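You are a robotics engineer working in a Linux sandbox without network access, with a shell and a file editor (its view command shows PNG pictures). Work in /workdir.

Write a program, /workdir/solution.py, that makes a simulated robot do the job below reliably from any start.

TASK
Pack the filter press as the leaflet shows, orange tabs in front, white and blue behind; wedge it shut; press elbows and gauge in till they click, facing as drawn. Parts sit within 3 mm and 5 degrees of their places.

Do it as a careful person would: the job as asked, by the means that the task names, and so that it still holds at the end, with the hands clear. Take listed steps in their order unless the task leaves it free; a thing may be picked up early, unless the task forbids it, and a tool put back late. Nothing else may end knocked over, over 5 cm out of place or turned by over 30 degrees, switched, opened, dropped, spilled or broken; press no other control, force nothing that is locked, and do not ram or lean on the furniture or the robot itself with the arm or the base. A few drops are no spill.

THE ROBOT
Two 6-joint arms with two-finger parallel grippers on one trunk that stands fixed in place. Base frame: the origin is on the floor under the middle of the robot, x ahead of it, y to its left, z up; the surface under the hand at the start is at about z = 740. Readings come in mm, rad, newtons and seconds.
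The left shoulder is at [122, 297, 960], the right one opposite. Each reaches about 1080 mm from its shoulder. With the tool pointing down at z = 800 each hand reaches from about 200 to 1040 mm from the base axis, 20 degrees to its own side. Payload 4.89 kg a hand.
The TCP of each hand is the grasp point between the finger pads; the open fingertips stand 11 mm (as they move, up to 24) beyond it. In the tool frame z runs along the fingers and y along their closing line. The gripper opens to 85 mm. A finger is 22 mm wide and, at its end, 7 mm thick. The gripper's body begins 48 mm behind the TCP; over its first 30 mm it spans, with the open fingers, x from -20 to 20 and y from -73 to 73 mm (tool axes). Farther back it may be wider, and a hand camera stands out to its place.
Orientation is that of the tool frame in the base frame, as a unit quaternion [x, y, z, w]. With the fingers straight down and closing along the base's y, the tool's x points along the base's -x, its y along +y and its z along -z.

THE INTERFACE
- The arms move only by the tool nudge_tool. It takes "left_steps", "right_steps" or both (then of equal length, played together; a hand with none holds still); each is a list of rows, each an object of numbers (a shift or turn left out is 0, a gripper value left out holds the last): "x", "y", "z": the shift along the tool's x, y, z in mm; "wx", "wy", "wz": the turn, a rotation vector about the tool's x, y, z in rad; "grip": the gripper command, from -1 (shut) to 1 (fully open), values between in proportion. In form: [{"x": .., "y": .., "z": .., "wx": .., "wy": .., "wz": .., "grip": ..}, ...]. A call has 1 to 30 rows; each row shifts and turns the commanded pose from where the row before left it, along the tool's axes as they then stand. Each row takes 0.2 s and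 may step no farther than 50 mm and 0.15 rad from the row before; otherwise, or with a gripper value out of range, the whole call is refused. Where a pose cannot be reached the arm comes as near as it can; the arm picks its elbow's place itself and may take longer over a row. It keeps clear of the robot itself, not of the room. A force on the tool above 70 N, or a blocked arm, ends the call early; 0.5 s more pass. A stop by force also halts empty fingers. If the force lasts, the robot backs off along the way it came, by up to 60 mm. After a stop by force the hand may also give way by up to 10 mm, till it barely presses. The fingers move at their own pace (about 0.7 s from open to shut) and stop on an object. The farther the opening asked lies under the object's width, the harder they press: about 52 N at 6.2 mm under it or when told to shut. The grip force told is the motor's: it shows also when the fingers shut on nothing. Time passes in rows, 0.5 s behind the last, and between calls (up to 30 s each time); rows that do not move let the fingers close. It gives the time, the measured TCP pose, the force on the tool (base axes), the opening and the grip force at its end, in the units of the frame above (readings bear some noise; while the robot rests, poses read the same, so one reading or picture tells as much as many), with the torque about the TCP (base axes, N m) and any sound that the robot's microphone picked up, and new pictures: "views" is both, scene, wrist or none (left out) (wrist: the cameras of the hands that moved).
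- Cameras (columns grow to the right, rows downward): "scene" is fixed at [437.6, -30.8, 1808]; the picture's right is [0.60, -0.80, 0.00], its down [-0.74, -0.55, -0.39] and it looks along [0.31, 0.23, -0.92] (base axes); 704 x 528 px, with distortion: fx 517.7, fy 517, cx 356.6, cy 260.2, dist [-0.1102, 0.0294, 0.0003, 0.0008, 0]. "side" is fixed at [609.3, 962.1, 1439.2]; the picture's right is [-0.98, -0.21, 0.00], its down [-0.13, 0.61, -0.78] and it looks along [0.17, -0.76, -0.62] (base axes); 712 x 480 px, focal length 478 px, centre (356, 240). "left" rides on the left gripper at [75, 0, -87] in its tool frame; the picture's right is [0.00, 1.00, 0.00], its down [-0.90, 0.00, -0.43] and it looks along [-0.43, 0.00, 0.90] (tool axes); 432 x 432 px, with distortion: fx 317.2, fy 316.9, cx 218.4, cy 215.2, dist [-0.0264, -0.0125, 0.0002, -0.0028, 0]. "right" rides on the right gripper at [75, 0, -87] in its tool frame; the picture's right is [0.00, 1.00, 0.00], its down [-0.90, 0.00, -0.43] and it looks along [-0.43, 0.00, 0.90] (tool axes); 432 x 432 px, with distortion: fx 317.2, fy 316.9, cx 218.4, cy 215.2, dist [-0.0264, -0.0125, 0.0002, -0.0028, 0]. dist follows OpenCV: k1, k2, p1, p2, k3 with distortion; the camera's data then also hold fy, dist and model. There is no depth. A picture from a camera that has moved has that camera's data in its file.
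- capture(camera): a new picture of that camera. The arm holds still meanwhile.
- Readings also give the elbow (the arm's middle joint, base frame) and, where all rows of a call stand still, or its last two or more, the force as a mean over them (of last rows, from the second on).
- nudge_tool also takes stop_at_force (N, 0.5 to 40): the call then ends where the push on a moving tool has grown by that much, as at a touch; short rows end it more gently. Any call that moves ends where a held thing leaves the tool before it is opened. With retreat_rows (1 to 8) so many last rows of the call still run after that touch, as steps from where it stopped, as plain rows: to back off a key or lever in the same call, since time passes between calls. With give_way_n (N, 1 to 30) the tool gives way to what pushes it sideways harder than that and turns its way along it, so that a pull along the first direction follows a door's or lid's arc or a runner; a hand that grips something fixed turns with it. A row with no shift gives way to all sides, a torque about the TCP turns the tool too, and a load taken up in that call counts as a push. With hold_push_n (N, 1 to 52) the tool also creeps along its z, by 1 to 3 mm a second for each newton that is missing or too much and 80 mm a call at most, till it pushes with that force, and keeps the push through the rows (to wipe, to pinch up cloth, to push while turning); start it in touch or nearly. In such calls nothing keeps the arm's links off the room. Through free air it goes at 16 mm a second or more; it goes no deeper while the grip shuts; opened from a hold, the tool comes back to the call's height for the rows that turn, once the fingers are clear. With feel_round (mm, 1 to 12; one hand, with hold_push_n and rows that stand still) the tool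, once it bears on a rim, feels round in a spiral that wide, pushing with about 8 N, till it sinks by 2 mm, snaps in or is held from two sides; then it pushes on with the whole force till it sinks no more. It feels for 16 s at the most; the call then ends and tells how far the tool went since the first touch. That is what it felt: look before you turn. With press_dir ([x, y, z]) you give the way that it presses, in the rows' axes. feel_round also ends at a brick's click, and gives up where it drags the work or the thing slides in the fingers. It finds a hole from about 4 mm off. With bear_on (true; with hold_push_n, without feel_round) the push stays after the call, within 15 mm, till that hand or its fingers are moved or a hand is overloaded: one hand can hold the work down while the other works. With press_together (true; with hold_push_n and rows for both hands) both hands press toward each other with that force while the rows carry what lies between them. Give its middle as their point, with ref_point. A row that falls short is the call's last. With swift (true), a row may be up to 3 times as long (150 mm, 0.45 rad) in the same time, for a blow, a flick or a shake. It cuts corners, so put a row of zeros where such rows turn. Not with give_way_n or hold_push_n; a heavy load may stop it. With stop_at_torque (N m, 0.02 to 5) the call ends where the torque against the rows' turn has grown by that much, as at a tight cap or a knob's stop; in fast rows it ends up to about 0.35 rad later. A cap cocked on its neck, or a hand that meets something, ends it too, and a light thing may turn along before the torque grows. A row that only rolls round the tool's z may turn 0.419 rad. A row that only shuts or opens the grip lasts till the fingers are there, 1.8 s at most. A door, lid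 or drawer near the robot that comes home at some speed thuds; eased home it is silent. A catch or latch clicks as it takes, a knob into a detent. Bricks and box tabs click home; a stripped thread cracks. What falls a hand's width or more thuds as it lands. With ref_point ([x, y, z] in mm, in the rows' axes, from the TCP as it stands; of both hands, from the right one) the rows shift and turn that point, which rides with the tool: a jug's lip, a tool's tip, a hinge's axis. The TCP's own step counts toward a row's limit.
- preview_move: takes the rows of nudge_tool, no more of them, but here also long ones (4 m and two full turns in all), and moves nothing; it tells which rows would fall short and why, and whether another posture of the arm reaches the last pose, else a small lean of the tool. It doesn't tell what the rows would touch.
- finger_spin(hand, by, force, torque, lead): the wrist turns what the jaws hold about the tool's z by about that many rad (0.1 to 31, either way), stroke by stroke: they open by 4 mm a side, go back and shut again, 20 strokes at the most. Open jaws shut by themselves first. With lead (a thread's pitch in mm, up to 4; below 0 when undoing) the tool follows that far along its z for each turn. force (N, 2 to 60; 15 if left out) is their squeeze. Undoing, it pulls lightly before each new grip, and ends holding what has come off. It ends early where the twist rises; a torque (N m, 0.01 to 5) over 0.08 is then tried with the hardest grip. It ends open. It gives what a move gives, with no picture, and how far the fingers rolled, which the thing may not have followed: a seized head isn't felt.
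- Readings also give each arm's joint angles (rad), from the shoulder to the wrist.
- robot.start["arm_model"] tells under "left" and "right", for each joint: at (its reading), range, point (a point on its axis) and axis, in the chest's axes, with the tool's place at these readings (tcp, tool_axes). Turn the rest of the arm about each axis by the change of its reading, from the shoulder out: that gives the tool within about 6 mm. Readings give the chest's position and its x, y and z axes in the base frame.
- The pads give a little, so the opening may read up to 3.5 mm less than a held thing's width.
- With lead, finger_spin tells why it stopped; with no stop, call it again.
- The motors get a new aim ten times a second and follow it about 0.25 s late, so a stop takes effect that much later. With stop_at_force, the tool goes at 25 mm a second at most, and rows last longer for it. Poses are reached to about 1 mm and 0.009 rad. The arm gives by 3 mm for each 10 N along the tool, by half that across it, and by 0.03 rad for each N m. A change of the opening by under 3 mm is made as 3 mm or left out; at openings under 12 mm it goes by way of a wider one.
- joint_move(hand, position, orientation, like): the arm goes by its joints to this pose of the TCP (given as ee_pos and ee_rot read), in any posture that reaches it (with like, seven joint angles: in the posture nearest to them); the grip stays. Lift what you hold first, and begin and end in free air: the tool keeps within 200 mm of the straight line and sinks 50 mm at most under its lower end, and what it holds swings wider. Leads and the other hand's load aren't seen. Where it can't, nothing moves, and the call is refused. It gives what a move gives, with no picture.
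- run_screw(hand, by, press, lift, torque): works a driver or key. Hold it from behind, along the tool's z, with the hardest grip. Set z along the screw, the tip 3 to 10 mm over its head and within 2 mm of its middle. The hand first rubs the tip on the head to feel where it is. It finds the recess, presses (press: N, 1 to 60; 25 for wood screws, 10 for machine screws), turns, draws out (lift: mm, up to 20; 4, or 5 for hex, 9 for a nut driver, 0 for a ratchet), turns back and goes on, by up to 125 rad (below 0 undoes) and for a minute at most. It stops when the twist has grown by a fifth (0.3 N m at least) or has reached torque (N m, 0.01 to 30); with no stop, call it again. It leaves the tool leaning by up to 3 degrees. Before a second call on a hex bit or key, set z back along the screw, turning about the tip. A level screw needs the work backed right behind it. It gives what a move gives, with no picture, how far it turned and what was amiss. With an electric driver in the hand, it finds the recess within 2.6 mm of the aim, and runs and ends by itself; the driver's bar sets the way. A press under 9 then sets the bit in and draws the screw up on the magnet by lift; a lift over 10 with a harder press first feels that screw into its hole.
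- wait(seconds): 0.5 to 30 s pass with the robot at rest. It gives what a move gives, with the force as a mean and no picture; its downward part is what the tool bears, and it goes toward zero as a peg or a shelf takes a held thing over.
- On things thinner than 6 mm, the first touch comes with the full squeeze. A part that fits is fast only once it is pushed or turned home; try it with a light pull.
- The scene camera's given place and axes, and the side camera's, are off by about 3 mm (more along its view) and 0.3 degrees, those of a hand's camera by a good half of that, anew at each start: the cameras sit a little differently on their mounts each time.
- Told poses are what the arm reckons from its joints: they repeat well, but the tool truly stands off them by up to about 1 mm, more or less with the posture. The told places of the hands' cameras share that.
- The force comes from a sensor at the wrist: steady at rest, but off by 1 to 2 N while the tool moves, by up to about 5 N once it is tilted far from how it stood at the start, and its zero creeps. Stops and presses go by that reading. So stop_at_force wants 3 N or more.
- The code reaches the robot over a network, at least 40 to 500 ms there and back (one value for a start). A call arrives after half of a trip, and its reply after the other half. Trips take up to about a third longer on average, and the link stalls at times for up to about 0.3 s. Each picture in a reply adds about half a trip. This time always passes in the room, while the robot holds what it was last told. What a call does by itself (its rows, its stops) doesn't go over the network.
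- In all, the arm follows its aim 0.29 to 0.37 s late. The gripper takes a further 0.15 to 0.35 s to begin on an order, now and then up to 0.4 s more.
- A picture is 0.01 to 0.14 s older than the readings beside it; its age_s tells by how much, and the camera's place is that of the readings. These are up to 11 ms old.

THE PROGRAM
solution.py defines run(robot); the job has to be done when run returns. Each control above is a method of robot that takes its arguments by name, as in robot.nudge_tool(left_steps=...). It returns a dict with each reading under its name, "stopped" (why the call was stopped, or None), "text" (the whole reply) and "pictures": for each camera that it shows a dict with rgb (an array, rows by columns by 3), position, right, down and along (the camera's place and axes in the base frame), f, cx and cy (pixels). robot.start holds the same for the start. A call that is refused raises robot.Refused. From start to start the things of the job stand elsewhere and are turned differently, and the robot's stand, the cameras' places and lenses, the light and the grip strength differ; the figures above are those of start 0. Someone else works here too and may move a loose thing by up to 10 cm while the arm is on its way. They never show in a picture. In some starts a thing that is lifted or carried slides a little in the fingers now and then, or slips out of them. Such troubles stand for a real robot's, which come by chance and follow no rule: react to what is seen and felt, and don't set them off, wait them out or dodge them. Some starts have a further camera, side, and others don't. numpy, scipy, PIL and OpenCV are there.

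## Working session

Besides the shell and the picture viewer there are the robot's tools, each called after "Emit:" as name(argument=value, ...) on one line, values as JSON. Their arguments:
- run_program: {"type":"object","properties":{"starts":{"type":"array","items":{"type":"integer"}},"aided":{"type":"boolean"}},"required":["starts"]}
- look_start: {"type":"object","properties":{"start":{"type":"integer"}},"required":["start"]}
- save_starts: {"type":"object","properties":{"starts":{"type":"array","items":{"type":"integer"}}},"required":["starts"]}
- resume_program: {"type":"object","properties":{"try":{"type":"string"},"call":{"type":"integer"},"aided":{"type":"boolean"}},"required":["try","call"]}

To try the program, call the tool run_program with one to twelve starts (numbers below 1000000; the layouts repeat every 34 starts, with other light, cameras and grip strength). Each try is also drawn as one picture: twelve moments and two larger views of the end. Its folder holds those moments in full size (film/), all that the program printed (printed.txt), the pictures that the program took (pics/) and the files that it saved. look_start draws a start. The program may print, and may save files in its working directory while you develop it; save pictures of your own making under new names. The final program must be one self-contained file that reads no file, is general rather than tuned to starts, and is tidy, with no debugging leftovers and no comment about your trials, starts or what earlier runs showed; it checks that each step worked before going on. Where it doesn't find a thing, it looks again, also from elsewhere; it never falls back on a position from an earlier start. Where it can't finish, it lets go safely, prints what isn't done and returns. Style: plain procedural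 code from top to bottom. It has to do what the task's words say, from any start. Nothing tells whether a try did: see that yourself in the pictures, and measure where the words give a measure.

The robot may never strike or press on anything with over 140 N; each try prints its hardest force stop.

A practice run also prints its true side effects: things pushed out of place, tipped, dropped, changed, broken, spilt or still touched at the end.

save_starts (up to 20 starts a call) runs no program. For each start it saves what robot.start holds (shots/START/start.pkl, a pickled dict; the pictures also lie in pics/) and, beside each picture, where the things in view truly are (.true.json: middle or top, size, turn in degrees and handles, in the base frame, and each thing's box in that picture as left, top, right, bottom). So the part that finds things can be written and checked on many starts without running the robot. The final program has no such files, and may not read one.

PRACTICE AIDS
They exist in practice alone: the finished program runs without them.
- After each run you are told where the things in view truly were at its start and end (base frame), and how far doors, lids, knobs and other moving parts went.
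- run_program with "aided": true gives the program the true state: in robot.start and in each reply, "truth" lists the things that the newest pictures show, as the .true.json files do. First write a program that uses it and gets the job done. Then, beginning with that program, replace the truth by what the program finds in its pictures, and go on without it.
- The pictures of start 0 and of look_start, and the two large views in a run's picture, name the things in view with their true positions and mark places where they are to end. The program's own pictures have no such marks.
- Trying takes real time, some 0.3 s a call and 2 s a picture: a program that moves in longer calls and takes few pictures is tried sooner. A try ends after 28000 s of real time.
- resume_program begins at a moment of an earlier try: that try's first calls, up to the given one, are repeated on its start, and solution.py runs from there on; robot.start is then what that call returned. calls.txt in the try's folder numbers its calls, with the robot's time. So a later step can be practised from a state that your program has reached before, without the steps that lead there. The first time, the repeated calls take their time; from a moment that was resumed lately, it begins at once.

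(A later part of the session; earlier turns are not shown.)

View /workdir/tmp/a.png

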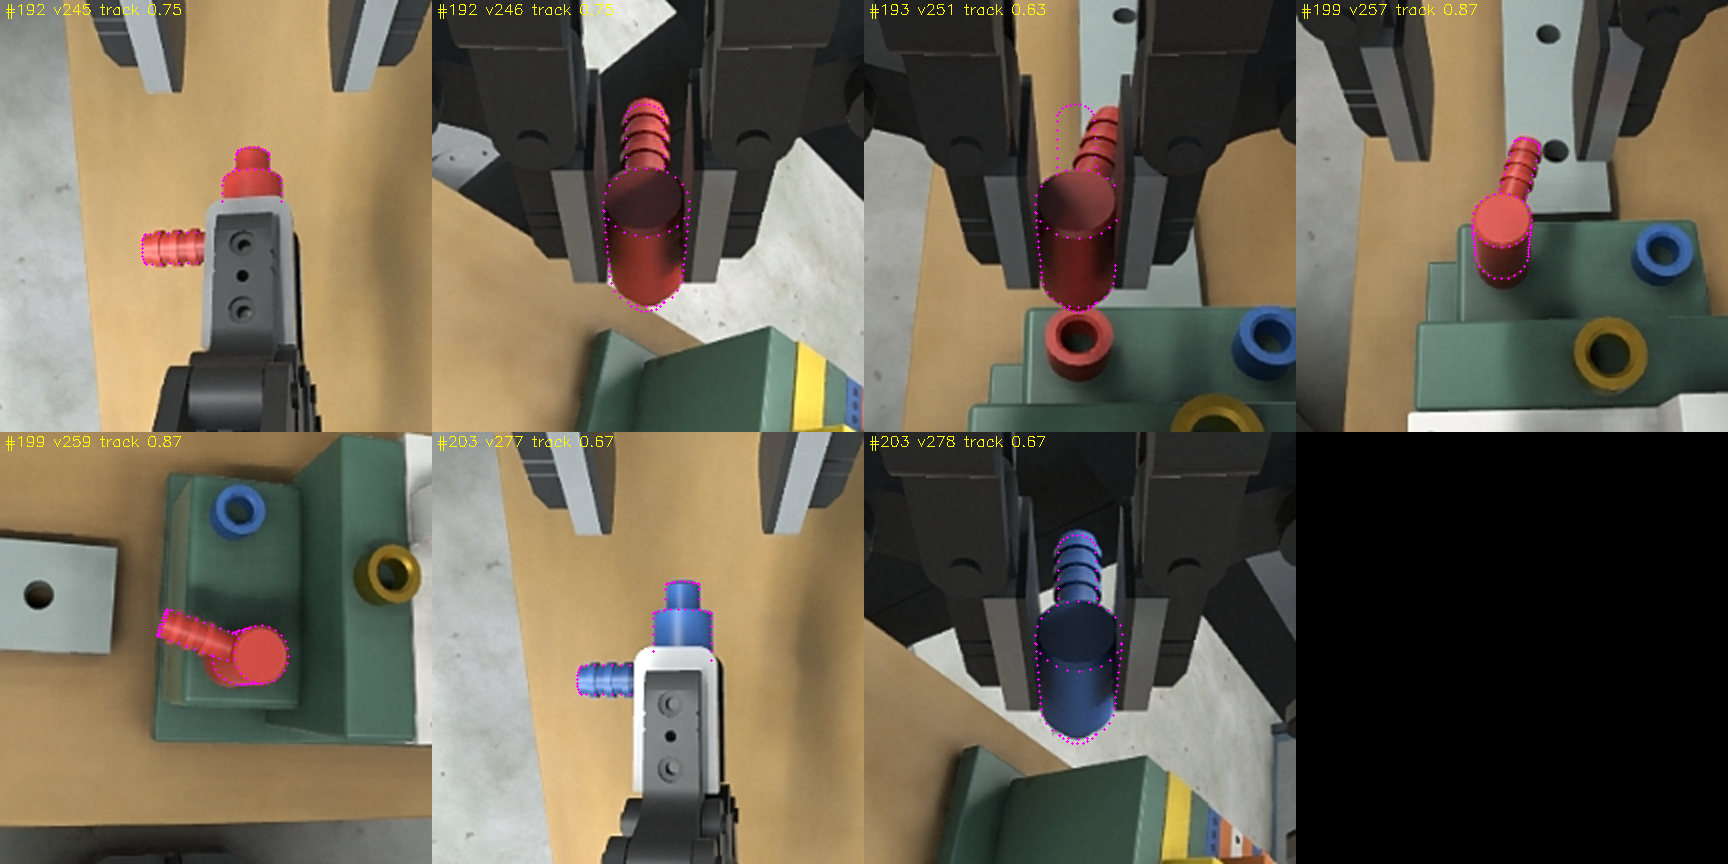

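```bash
cd /workdir; wc -l src/*; cat tmp/build.sh; cat src/p1_geometry.py; cat src/p2_vision.py
```

```text
  286 src/p1_geometry.py
  253 src/p2_vision.py
  277 src/p3_motion.py
  293 src/p4_looking.py
  181 src/p5_planning.py
  175 src/p6_handling.py
   80 src/p9_main.py
 1545 total
#!/bin/bash
# build.sh [dev files...]
cd /workdir; cat src/p[0-9]_*.py "$@" > solution.py; python3 -m pyflakes solution.py 2>/dev/null; python3 -c "compile(open('solution.py').read(),'s','exec')"; wc -l solution.py
"""Pack the filter press, wedge it shut, and press in its elbows and its gauge.

Lengths are in mm, angles in degrees unless they are joint angles. Poses are 4 x 4 matrices.
A thing is a dict with a kind, a shape and a pose; a shape is a set of coloured convex solids.
The shapes serve for finding things in pictures and for keeping the hands clear of them.
"""
import functools
import itertools

import cv2
import numpy as np
from numpy.linalg import inv, norm
from scipy.spatial import ConvexHull
from scipy.spatial.distance import cdist
from scipy.spatial.transform import Rotation

TABLE = 740.0
HANDS = ("left", "right")
OTHER = {"left": "right", "right": "left"}
X, Y, Z = np.eye(3)

# The leaflet: what goes where in the stand's frame (x from head to tail, y from front to back).
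PACK = ["white plate", "orange frame", "blue plate", "orange frame"] * 2 + ["white plate", "orange frame", "blue plate"]
HEAD_FACE = -85.0
SEATS = [(kind, (HEAD_FACE + 7 + 14 * i, 0, 0)) for i, kind in enumerate(PACK)]
SEATS += [("follower", (78, 0, 0)), ("wedge", (98.5, 0, 0))]
SEATS += [("red elbow", (-137, -26, 71)), ("blue elbow", (-137, 26, 71)), ("gauge", (-97, 0, 106))]

# Colour, thickness and the tab's place of all that hangs on the rails.
PLATES = {"white plate": ("pale", 14, 20), "blue plate": ("blue", 14, 20), "orange frame": ("orange", 14, -20),
          "follower": ("green", 18, 0), "wedge": ("yellow", 22, 0)}
RACKS = {"frame rack": ["orange frame"] * 5 + ["follower"],
         "plate rack": ["white plate", "blue plate"] * 3 + ["wedge"]}
RACK_PITCH = 38.0
ARM_RADIUS = 62.0

state = {}
world = []


class Trouble(Exception):
    """A step did not work."""


class NoWay(Trouble):
    """An arm cannot get to where it is wanted; nothing has moved."""


# ---------------------------------------------------------------- poses

def shift(offset):
    pose = np.eye(4)
    pose[:3, 3] = offset
    return pose


def turn(axis, degrees, about=(0, 0, 0)):
    pose = np.eye(4)
    pose[:3, :3] = cv2.Rodrigues(np.radians(degrees) * np.asarray(axis, float))[0]
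    pose[:3, 3] = about - pose[:3, :3] @ about
    return pose


def unit(vector):
    return vector / (norm(vector, axis=-1, keepdims=True) + 1e-12)


def pointing(z, y, position):
    """The pose with these z and y axes."""
    pose = shift(position)
    pose[:3, :3] = np.column_stack([np.cross(y, z), y, z])
    return pose


def carry(pose, points):
    return np.asarray(points, float) @ pose[:3, :3].T + pose[:3, 3]


def rotation_vector(pose):
    return Rotation.from_matrix(pose[..., :3, :3]).as_rotvec()


def apart(a, b, point=(0, 0, 0)):
    """Distance (at a point of the thing) and angle between two poses."""
    return norm(carry(a, point) - carry(b, point)), np.degrees(norm(rotation_vector(inv(a) @ b)))


def steps(start, goal, length=20.0, angle=6.0):
    """Poses along the straight way from start to goal, without the start."""
    distance, degrees = apart(start, goal)
    count = int(max(1, np.ceil(distance / length), np.ceil(degrees / angle)))
    axis = unit(rotation_vector(inv(start) @ goal))
    return [shift((goal - start)[:3, 3] * part) @ start @ turn(axis, degrees * part)
            for part in np.arange(1, count + 1) / count]


# ---------------------------------------------------------------- shapes

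# How the materials look when the table has its usual colour: redness, yellowness and their spread.
TINTS = {"wood": (0.115, 0.245, 0.045), "orange": (0.31, 0.44, 0.09), "red": (0.56, 0.06, 0.13),
         "blue": (-0.30, -0.30, 0.12), "green": (-0.19, 0.11, 0.065), "yellow": (0.08, 0.62, 0.10),
         "neutral": (-0.01, 0.01, 0.045)}
# Each colour is made of tints, each between a darkest and a brightest value.
COLOURS = {name: [(name, 0, 999)] for name in ("wood", "orange", "red", "blue", "yellow")}
COLOURS.update({"green": [("green", 0, 150)], "grey": [("neutral", 55, 205), ("green", 100, 205)],
                "white": [("neutral", 130, 999)], "pale": [("neutral", 75, 999)], "black": [("neutral", 0, 110)], "plain": []})
COLOURS.update({"brass": COLOURS["yellow"] + COLOURS["orange"], "frame rack": COLOURS["orange"] + COLOURS["green"],
                "plate rack": [("neutral", 170, 999)] + COLOURS["blue"] + COLOURS["yellow"]})
CHANNELS = list(COLOURS)


def prism(colour, corners, low, high, axis=2, smooth=False):
    """A convex outline in the two axes that follow the given one, drawn out along that axis."""
    corners = np.asarray(corners, float)
    return CHANNELS.index(colour), corners[ConvexHull(corners).vertices], low, high, axis, smooth


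def box(colour, xs, ys, zs):
    return prism(colour, list(itertools.product(xs, ys)), *zs)


def circle(centre, radius, count):
    angles = (np.arange(count) + 0.5) * 2 * np.pi / count
    return centre + radius * np.column_stack([np.cos(angles), np.sin(angles)])


def cylinder(colour, centre, radius, low, high, axis=2):
    return prism(colour, circle(centre, radius, 24), low, high, axis, True)


def spread(low, high, spacing):
    count = max(1, round((high - low) / spacing))
    return low + (high - low) * (np.arange(count) + 0.5) / count


def sample_solid(solid, spacing):
    """Planes, edge samples (point, tangent, both normals) and skin samples (point, normal) of a solid."""
    _, corners, low, high, axis, smooth = solid
    sides = np.roll(corners, -1, axis=0) - corners
    along = np.column_stack([unit(sides), np.zeros(len(sides))])
    normals = np.cross(along, Z)
    edges, sharp, skin = [], [], []
    for i, corner in enumerate(corners):
        spots = corner + np.outer(spread(0, norm(sides[i]), spacing), along[i, :2])
        rim = [[(*spot, z), along[i], normals[i], cap] for spot in spots for z, cap in ((low, -Z), (high, Z))]
        upright = [[(*corner, z), Z, normals[i], normals[i - 1]] for z in spread(low, high, spacing)]
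        edges += rim + upright
        sharp += [True] * len(rim) + [not smooth] * len(upright)
        if not smooth or i % 2 == 0:
            skin += [[(*spot, z), normals[i]] for spot in spots for z in spread(low, high, spacing)]
    offsets = (normals[:, :2] * corners).sum(1)
    for spot in itertools.product(*(spread(a, b, spacing) for a, b in zip(corners.min(0), corners.max(0)))):
        if (normals[:, :2] @ spot < offsets).all():
            skin += [[(*spot, low), -Z], [(*spot, high), Z]]
    planes = np.column_stack([np.roll([*normals, -Z, Z], axis + 1, axis=1), -np.r_[offsets, -low, high]])
    points = [(*corner, z) for corner in corners for z in (low, high)]
    edges, skin, points = (np.roll(rows, axis + 1, axis=-1) for rows in (edges, skin, points))
    return planes, edges, np.array(sharp), skin, points


def make_shape(solids, spacing):
    planes, edges, sharp, skin, corners = zip(*(sample_solid(solid, spacing) for solid in solids))
    edge_colour, skin_colour = (np.repeat([solid[0] for solid in solids], [len(rows) for rows in samples])
                                for samples in (edges, skin))
    shape = dict(planes=np.vstack(planes), first=np.cumsum([0] + [len(rows) for rows in planes[:-1]]))
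    edges, sharp, skin, corners = (np.concatenate(rows) for rows in (edges, sharp, skin, corners))
    lean = 0.3 * (edges[:, 2] - edges[:, 3]) + 0.02 * (edges[:, 2] + edges[:, 3])
    real = (depth(shape, edges[:, 0] + lean) > 0) & (depth(shape, edges[:, 0] - lean + 0.04 * (edges[:, 2] + edges[:, 3])) > 0)
    bare = depth(shape, skin[:, 0] + 0.3 * skin[:, 1]) > 0
    shape.update(edges=edges[real], sharp=sharp[real], edge_colour=edge_colour[real], skin=skin[bare],
                 skin_colour=skin_colour[bare], low=corners.min(0), high=corners.max(0),
                 hull=np.vstack([corners, edges[real & sharp, 0]]), middle=(corners.min(0) + corners.max(0)) / 2)
    return shape


def depth(shape, points):
    """How far the points lie outside a shape, at least."""
    return np.maximum.reduceat(points @ shape["planes"][:, :3].T + shape["planes"][:, 3], shape["first"], 1).min(1)


def plate_solids(kind):
    colour, thickness, tab = PLATES[kind]
    faces = (-thickness / 2, thickness / 2)
    solids = [box(colour, faces, (-52, 52), (85.5, 95)), box(colour, faces, (tab - 9, tab + 9), (95, 119))]
    if kind == "wedge":
        return solids + [prism(colour, [(85.5, -11), (85.5, 11), (72, -11), (72, 11), (26, -3), (26, 3)], -35, 35, 1)]
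    foot = [(-35, 35), (35, 35), (-28, 25), (28, 25)]
    if kind == "orange frame":
        return solids + [prism(colour, foot, *faces, 0), *(box(colour, faces, ys, (35, 85.5)) for ys in ((-35, -25), (25, 35)))]
    return solids + [prism(colour, foot + [(-35, 85.5), (35, 85.5)], *faces, 0)]


def rack_solids(kind):
    end = len(RACKS[kind]) * RACK_PITCH / 2
    solids = [box("grey", (-end, end), (-50, 50), (0, 6))]
    for side in (-1, 1):
        solids += [box("grey", (side * end, side * (end + 7)), (-50, 50), (0, 85)),
                   box("grey", (-end, end), (side * 38, side * 48), (70, 85))]
    return solids


def rack_slots(kind):
    return (np.arange(len(RACKS[kind])) - (len(RACKS[kind]) - 1) / 2) * RACK_PITCH


@functools.cache
def shape_of(kind):
    if kind in PLATES:
        return make_shape(plate_solids(kind), 5)
    if kind in RACKS:
        return make_shape(rack_solids(kind), 9)
    if kind.startswith("full "):
        lugs = [box(kind[5:], (x - 7, x + 7), (-52, 52), (85.5, 95)) for x in rack_slots(kind[5:])]
        return make_shape(rack_solids(kind[5:]) + lugs, 9)
    if kind.endswith("elbow"):
        colour = kind.split()[0]
        return make_shape([cylinder(colour, (0, 0), 8.4, 0, 26.7), cylinder(colour, (0, 0), 4.9, -8.6, 0),
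                           cylinder(colour, (0, 19), 4.2, -29.7, -6, 0)], 2.5)
    if kind == "gauge":
        return make_shape([cylinder("black", (35, 0), 21.7, -8, 8, 1), cylinder("white", (35, 0), 19, -8.4, -8, 1),
                           cylinder("brass", (0, 0), 3.5, 8.2, 14),
                           cylinder("brass", (0, 0), 8.5, 0, 8.2), cylinder("brass", (0, 0), 4.9, -8.6, 0)], 3)
    if kind == "stand":
        return make_shape([
            box("green", (-155, 155), (-57.5, 57.5), (0, 14.5)), box("green", (-109, -85), (-50, 50), (14.5, 96)),
            box("green", (110, 130), (-50, 50), (14.5, 95)), box("green", (-152, -109), (-41.5, 41.5), (14.5, 61)),
            box("plain", (-85, 110), (-48, -38), (70.5, 85.4)), box("plain", (-85, 110), (38, 48), (70.5, 85.4)),
            box("plain", (-85, 110), (-44, 44), (14.5, 17)), cylinder("brass", (-97, 0), 9, 96, 106),
            cylinder("red", (-137, -26), 9, 61, 71), cylinder("blue", (-137, 26), 9, 61, 71)], 7)
    if kind == "pad edges":
        return make_shape([box("plain", xs, np.multiply(ys, side), zs) for side in (-1, 1) for xs, ys, zs in (
            ((10.9, 11), (44.2, 49.3), (-26.3, 7.8)), ((-11, -10.9), (42.8, 42.9), (-24, 4)))], 1.5)
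    if kind == "bar":
        return make_shape([box("grey", (-93, 93), (-22, 22), (0, 17.5))], 7)
    return make_shape([prism("white", [(0, 0), (148.5, 257.2), (150.5, 256.2), (2, -1)], -210, 210, 0)], 20)


def new_thing(kind, pose=None):
    return dict(kind=kind, shape=shape_of(kind), pose=pose)


def middle(thing):
    return carry(thing["pose"], thing["shape"]["middle"])


def others(*things):
    """All located things but these."""
    return [thing for thing in world if thing["pose"] is not None and not any(thing is one for one in things)]


def fingertip(width):
    """How far the fingertips stand beyond the TCP."""
    return np.sqrt(57.5 ** 2 - (width / 2 - 5.7) ** 2) - 33.4


@functools.cache
def gripper_shape(width):
    tip, inner = fingertip(width), width / 2
    swing = np.arcsin(37 / 57.5) - np.arcsin((inner - 5.7) / 57.5)
    knuckle = np.array([inner + 7.5, tip - 44.5])
    heel = knuckle + (18, -6.5)
    crank = np.array([30.6 + 31.7 * np.cos(swing - 0.12), -85 + 31.7 * np.sin(swing - 0.12)])
    fingers = []
    solids = [prism("black", [(-20, -48), (20, -48), (-43, -85), (43, -85), (-43, -98), (43, -98)], -18, 18, 0),
              prism("black", circle((0, 0), 42, 10), -220, -96), box("black", (-56, -30), (-21, 21), (-120, -79)),
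              prism("black", [(-85, 91), (-98, 64), (-119, 74), (-106, 101), (-125, 38), (-112, 38)], -22, 22, 1)]
    for side in ((-1, 1), (1, 1)):
        def link(*joints):
            return np.vstack([circle(joint, 6.5, 8) for joint in joints]) * side
        back = [(inner + 7, tip - 5), (inner + 12, tip - 9), (inner + 15, tip - 40), (inner + 7, tip - 40)]
        pad = [(z, x * sign) for z, x in ((tip - 37.5, 11), (tip - 3, 11), (tip, 8)) for sign in (-1, 1)]
        fingers += [prism("black", pad, *sorted((side[0] * inner, side[0] * (inner + 6.8))), 1),
                    prism("black", np.multiply(back, side), -8, 8, 0)]
        solids += [prism("black", link(knuckle + (2, 8), heel), -8, 8, 0),
                   prism("black", link(knuckle, (14, -80)), -18, 18, 0),
                   prism("black", link(heel, crank), -12, 12, 0),
                   prism("black", link(crank, (30.6, -85)), -12, 12, 0)]
    shape = make_shape(fingers + solids, 20)
    shape["hull"] = np.unique(np.vstack([shape["hull"], make_shape(fingers, 6)["hull"]]).round(1), axis=0)
    return shape


def gripper(pose, width):
    return dict(kind="gripper", shape=gripper_shape(round(min(max(width, 0), 85))), pose=pose)


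# ---------------------------------------------------------------- pictures

def project(view, points):
    local = (points - view["pose"][:3, 3]) @ view["pose"][:3, :3]
    x, y = (np.clip(local[..., i] / np.maximum(local[..., 2], 1), -1.3, 1.3) for i in (0, 1))
    k1, k2, p1, p2, k3 = view["dist"]
    r = x * x + y * y
    scale = 1 + r * (k1 + r * (k2 + r * k3))
    return np.stack([x * scale + 2 * p1 * x * y + p2 * (r + 2 * x * x),
                     y * scale + 2 * p2 * x * y + p1 * (r + 2 * y * y)], -1) * view["focal"] + view["centre"]


def colour_at(view, pixels, channel):
    """How well the pixels match a colour, 0 to 1; nothing matches outside the picture."""
    pixels = np.clip(pixels + 0.5, 0, view["size"] - 1).astype(int)
    return view["colours"][pixels[..., 1], pixels[..., 0], channel]


def tints(rgb):
    red, green, blue = np.moveaxis(rgb, -1, 0)
    return (red - green) / (red + green + 15), (green - blue) / (green + blue + 15)


def wood_gain(rgb):
    """The gain for each channel that gives the table its usual colour."""
    pixels = cv2.blur(rgb, (5, 5))[::4, ::4].reshape(-1, 3).astype(float)
    tint = np.column_stack(tints(pixels))
    centre = np.array(TINTS["wood"][:2])
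    for reach in (0.13, 0.08, 0.05, 0.04):
        wooden = (norm(tint - centre, axis=1) < reach) & (pixels.mean(1) > 50)
        if wooden.mean() < 0.03:
            return None
        centre = np.median(tint[wooden], axis=0)
    return np.array([185, 145, 85]) / np.percentile(pixels[wooden], 65, axis=0)


def make_view(picture, gain, hands=(), slack=0.3):
    """A picture with its camera, the colour of each pixel and the hands that may hide something in it."""
    rgb = cv2.GaussianBlur((picture["rgb"] * gain).astype(np.float32), (0, 0), 0.7)
    burnt = picture["rgb"].min(2) > 240
    rgb[burnt] = rgb[burnt].mean(1, keepdims=True)
    redness, yellowness = tints(rgb)
    light = rgb.mean(2)
    match = {name: np.exp(-((redness - a) ** 2 + (yellowness - b) ** 2 / 2) / (2 * width ** 2))
             for name, (a, b, width) in TINTS.items()}
    total = sum(match.values()) + 0.02
    channels = [sum((match[name] * np.clip(np.minimum(light - dark, bright - light) / 20 + 0.5, 0, 1)
                     for name, dark, bright in parts), 0 * total) / total for parts in COLOURS.values()]
    colours = np.pad(np.stack(channels, -1)[1:-1, 1:-1], ((1, 1), (1, 1), (0, 0)))
    return dict(pose=pointing(picture["along"], picture["down"], picture["position"]), colours=colours,
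                focal=np.array([picture["f"], picture.get("fy", picture["f"])]), centre=(picture["cx"], picture["cy"]),
                dist=picture.get("dist", np.zeros(5)), size=np.array(rgb.shape[1::-1]), hands=list(hands), slack=slack,
                lab=cv2.cvtColor(np.clip(rgb / 300, 0, 1), cv2.COLOR_RGB2Lab))


def hidden(eye, points, things, grow=-0.3):
    """Which of the points lie behind or in one of the things."""
    behind = np.zeros(len(points), bool)
    for thing in things:
        shape, local = thing["shape"], inv(thing["pose"])
        origin = carry(local, eye)
        rays = carry(local, points) - origin + 1e-9
        walls = (shape["low"] - abs(grow) - origin) / rays, (shape["high"] + abs(grow) - origin) / rays
        near = np.minimum(*walls).max(1).clip(0) < np.maximum(*walls).min(1).clip(None, 1)
        near = np.flatnonzero(near & ~behind)
        if len(near):
            slope = rays[near] @ shape["planes"][:, :3].T + 1e-12
            cross = (grow - shape["planes"] @ np.r_[origin, 1]) / slope
            enter = np.maximum.reduceat(np.where(slope < 0, cross, 0), shape["first"], 1)
            leave = np.minimum.reduceat(np.where(slope > 0, cross, 1), shape["first"], 1)
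            behind[near] = (enter.clip(0) < leave.clip(None, 1)).any(1)
    return behind


def in_sight(view, points, group):
    pixels = project(view, points)
    seen = (pixels > 4).all(1) & (pixels < view["size"] - 5).all(1)
    eye = view["pose"][:3, 3]
    seen[seen] = ~hidden(eye, points[seen], group + others(*group) + view["hands"])
    return seen


def gather(group, samples, colours):
    """The edge or skin samples of some things in the base frame, and their colours."""
    rows = [thing["shape"][samples] @ thing["pose"][:3, :3].T for thing in group]
    for row, thing in zip(rows, group):
        row[:, 0] += thing["pose"][:3, 3]
    return np.concatenate(rows), np.concatenate([thing["shape"][colours] for thing in group])


def thinned(keep, colour, most):
    """The same choice of samples, but not many more than so many of each colour."""
    counts = np.bincount(colour[keep], minlength=len(CHANNELS))
    return keep & (np.arange(len(keep)) * 0.618 % 1 * counts[colour] < most)


def visible_skin(view, group):
    skin, colour = gather(group, "skin", "skin_colour")
    keep = (unit(view["pose"][:3, 3] - skin[:, 0]) * skin[:, 1]).sum(1) > 0.25
    keep = thinned(keep & (colour != CHANNELS.index("plain")), colour, 200)
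    keep[keep] = in_sight(view, skin[keep, 0], group)
    return skin[keep, 0], colour[keep]


def visible_edges(view, group):
    """Points, tangents and colours of the edges in sight, and the way out of the outline where they lie on it."""
    edges, colour = gather(group, "edges", "edge_colour")
    sight = unit(view["pose"][:3, 3] - edges[:, 0])
    facing = (edges[:, 2:] * sight[:, None]).sum(2) > 0
    outline = facing[:, 0] != facing[:, 1]
    keep = outline | (facing[:, 0] & np.concatenate([thing["shape"]["sharp"] for thing in group]))
    keep[keep] = in_sight(view, edges[keep, 0], group)
    outward = unit(np.cross(edges[:, 1], sight))
    outward *= (np.sign((outward * (edges[:, 2] + edges[:, 3])).sum(1)) * outline)[:, None]
    return edges[keep, 0], edges[keep, 1], colour[keep], outward[keep]


def find_edges(view, points, tangents, colour, reach):
    """For each edge sample: how far off the picture's edge lies, across which direction, and how clear it is."""
    pixels = project(view, points)
    along = unit(project(view, points + tangents) - pixels)
    across = along[:, ::-1] * (-1, 1)
    offsets = np.arange(-np.ceil(reach) - 2, np.ceil(reach) + 2.1, 0.5)
    line = pixels[:, None] + offsets[:, None] * across[:, None]
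    profile = sum(cv2.remap(view["lab"], (line + i * along[:, None]).astype(np.float32), None, cv2.INTER_LINEAR,
                            borderMode=cv2.BORDER_REPLICATE) for i in (-1, 0, 1)) / 3
    slope = norm(profile[:, 2:] - profile[:, :-2], axis=2)
    before, here, after = slope[:, 2:-4], slope[:, 3:-3], slope[:, 4:-2]
    match = colour_at(view, line, colour[:, None])
    own = np.maximum(match[:, :-8], match[:, 8:]) + abs(match[:, :-8] - match[:, 8:])
    merit = np.sqrt(here) * (here >= before) * (here > after) * (0.4 + own)
    merit *= np.exp(-0.5 * (offsets[4:-4] / (0.8 * reach)) ** 2)
    best = np.arange(len(points)), merit.argmax(1)
    before, here, after = before[best], here[best], after[best]
    gap = offsets[4:-4][best[1]] + np.clip(0.25 * (before - after) / np.minimum(before - 2 * here + after, -1e-6), -1, 1)
    return gap, across, np.clip((here - 0.8) / 3, 0, 1) * (merit[best] > 0)


def move_things(group, motion):
    for thing in group:
        thing["pose"] = motion @ thing["pose"]


def fit(group, views, freedom, axes=None, reaches=(7, 5, 3.5, 2.5, 2, 1.5, 1.5)):
    """Move the things as one, so that their edges lie on those in the views.

    freedom tells how far they may shift along and turn about the axes: by default the base's, in their middle.
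    """
    axes = shift(middle(group[0])) if axes is None else axes
    prior = np.r_[freedom, np.repeat([view["slack"] for view in views], 2)] ** -2.0
    values, motion = np.zeros(len(prior)), np.eye(4)
    for index, reach in enumerate(reaches):
        if index % 3 == 0:
            samples, sampled_at = [visible_edges(view, group) for view in views], motion
        since = motion @ inv(sampled_at)
        slopes, gaps, weights = [], [], []
        for i, (view, (points, tangents, colour, _)) in enumerate(zip(views, samples)):
            if len(points) == 0:
                continue
            sideways = view["pose"][:3, :2]
            points = carry(since, points) + sideways @ values[6 + 2 * i:8 + 2 * i]
            gap, across, weight = find_edges(view, points, tangents @ since[:3, :3].T, colour, reach)
            pull = np.stack([((project(view, points + 0.1 * axis) - project(view, points)) * across).sum(1)
                             for axis in (X, Y, Z)], 1) / 0.1
            slope = np.zeros((len(points), len(prior)))
            slope[:, :3] = pull @ axes[:3, :3]
            slope[:, 3:6] = np.radians(np.cross(points - carry(axes, values[:3]), pull)) @ axes[:3, :3]
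            slope[:, 6 + 2 * i:8 + 2 * i] = pull @ sideways
            slopes.append(slope), gaps.append(gap), weights.append(weight)
        if not slopes:
            return
        slope, gap, weight = np.vstack(slopes), np.concatenate(gaps), np.concatenate(weights)
        change = np.zeros(len(prior))
        for scale in (1.0, 0.6, 0.4, 0.3, 0.3, 0.3):
            trust = weight / (1 + ((gap - slope @ change) / (scale * reach)) ** 2) ** 2 / 4
            change = np.linalg.solve(slope.T * trust @ slope + np.diag(prior), slope.T @ (trust * gap) - prior * values)
        values += change
        before, motion = motion, axes @ shift(values[:3]) @ turn(values[3:6], 1) @ inv(axes)
        move_things(group, motion @ inv(before))


def edge_share(group, views):
    """The share of the things' outline that lies on edges in the views."""
    hits = []
    for view in views:
        points, tangents, colour, outward = visible_edges(view, group)
        outline = outward.any(1)
        if outline.any():
            gap, _, weight = find_edges(view, points[outline], tangents[outline], colour[outline], 2.5)
            hits += list(weight * np.clip(1.6 - abs(gap) / 1.25, 0, 1))
    return np.mean(hits) if len(hits) >= 10 else 0.0


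def colour_share(group, views):
    """The share of the things' skin that shows its own colour in the views."""
    hits = []
    for view in views:
        points, colour = visible_skin(view, group)
        hits += list(colour_at(view, project(view, points), colour))
    return np.mean(hits) if len(hits) >= 5 else 0.0


def agreement(group, views):
    """How well the views bear out the things' poses, 0 to 1."""
    return np.sqrt(edge_share(group, views) * colour_share(group, views))


def colour_scores(view, group, offsets, blur):
    """For each offset of the things: how well their colours fill their outline and end at it."""
    inside, colour = visible_skin(view, group)
    if len(inside) < 5:
        return np.zeros(len(offsets))
    weight = np.bincount(colour)[colour] ** -0.5
    score = colour_at(view, project(view, inside + offsets[:, None]), colour) @ (weight / weight.sum())
    points, _, colour, outward = visible_edges(view, group)
    eye = view["pose"][:3, 3]
    halo = points + outward * blur
    keep = thinned(outward.any(1) & ~hidden(eye, eye + 3 * (halo - eye), group), colour, 80)
    if keep.any():
        score -= 0.6 * colour_at(view, project(view, halo[keep] + offsets[:, None]), colour[keep]).mean(1)
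    return score


def grid(reach, spacing, axes=(X, Y)):
    line = np.arange(-(reach // spacing), reach // spacing + 1) * spacing
    offsets = np.array(list(itertools.product(line, repeat=len(axes)))) @ np.array(axes)
    return offsets[norm(offsets, axis=1) <= reach * 1.1]


def hunt(group, views, motions, offsets, freedom, axes=None, tries=3):
    """Try the things at each motion and offset, fit the likeliest ones and keep the best. Returns its agreement."""
    poses = [thing["pose"] for thing in group]

    def put(motion):
        for thing, pose in zip(group, poses):
            thing["pose"] = motion @ pose

    blur = 2 + np.sort(norm(offsets, axis=1))[1] / 2
    ranked = []
    for motion in motions:
        put(motion)
        scores = sum(colour_scores(view, group, offsets, blur) for view in views)
        ranked.append((scores.max(), shift(offsets[scores.argmax()]) @ motion))
    results = []
    for _, motion in sorted(ranked, key=lambda entry: -entry[0])[:tries]:
        put(motion)
        fit(group, views, freedom, axes)
        results.append((agreement(group, views), group[0]["pose"] @ inv(poses[0])))
    score, motion = max(results, key=lambda entry: entry[0])
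    put(motion)
    return score
```

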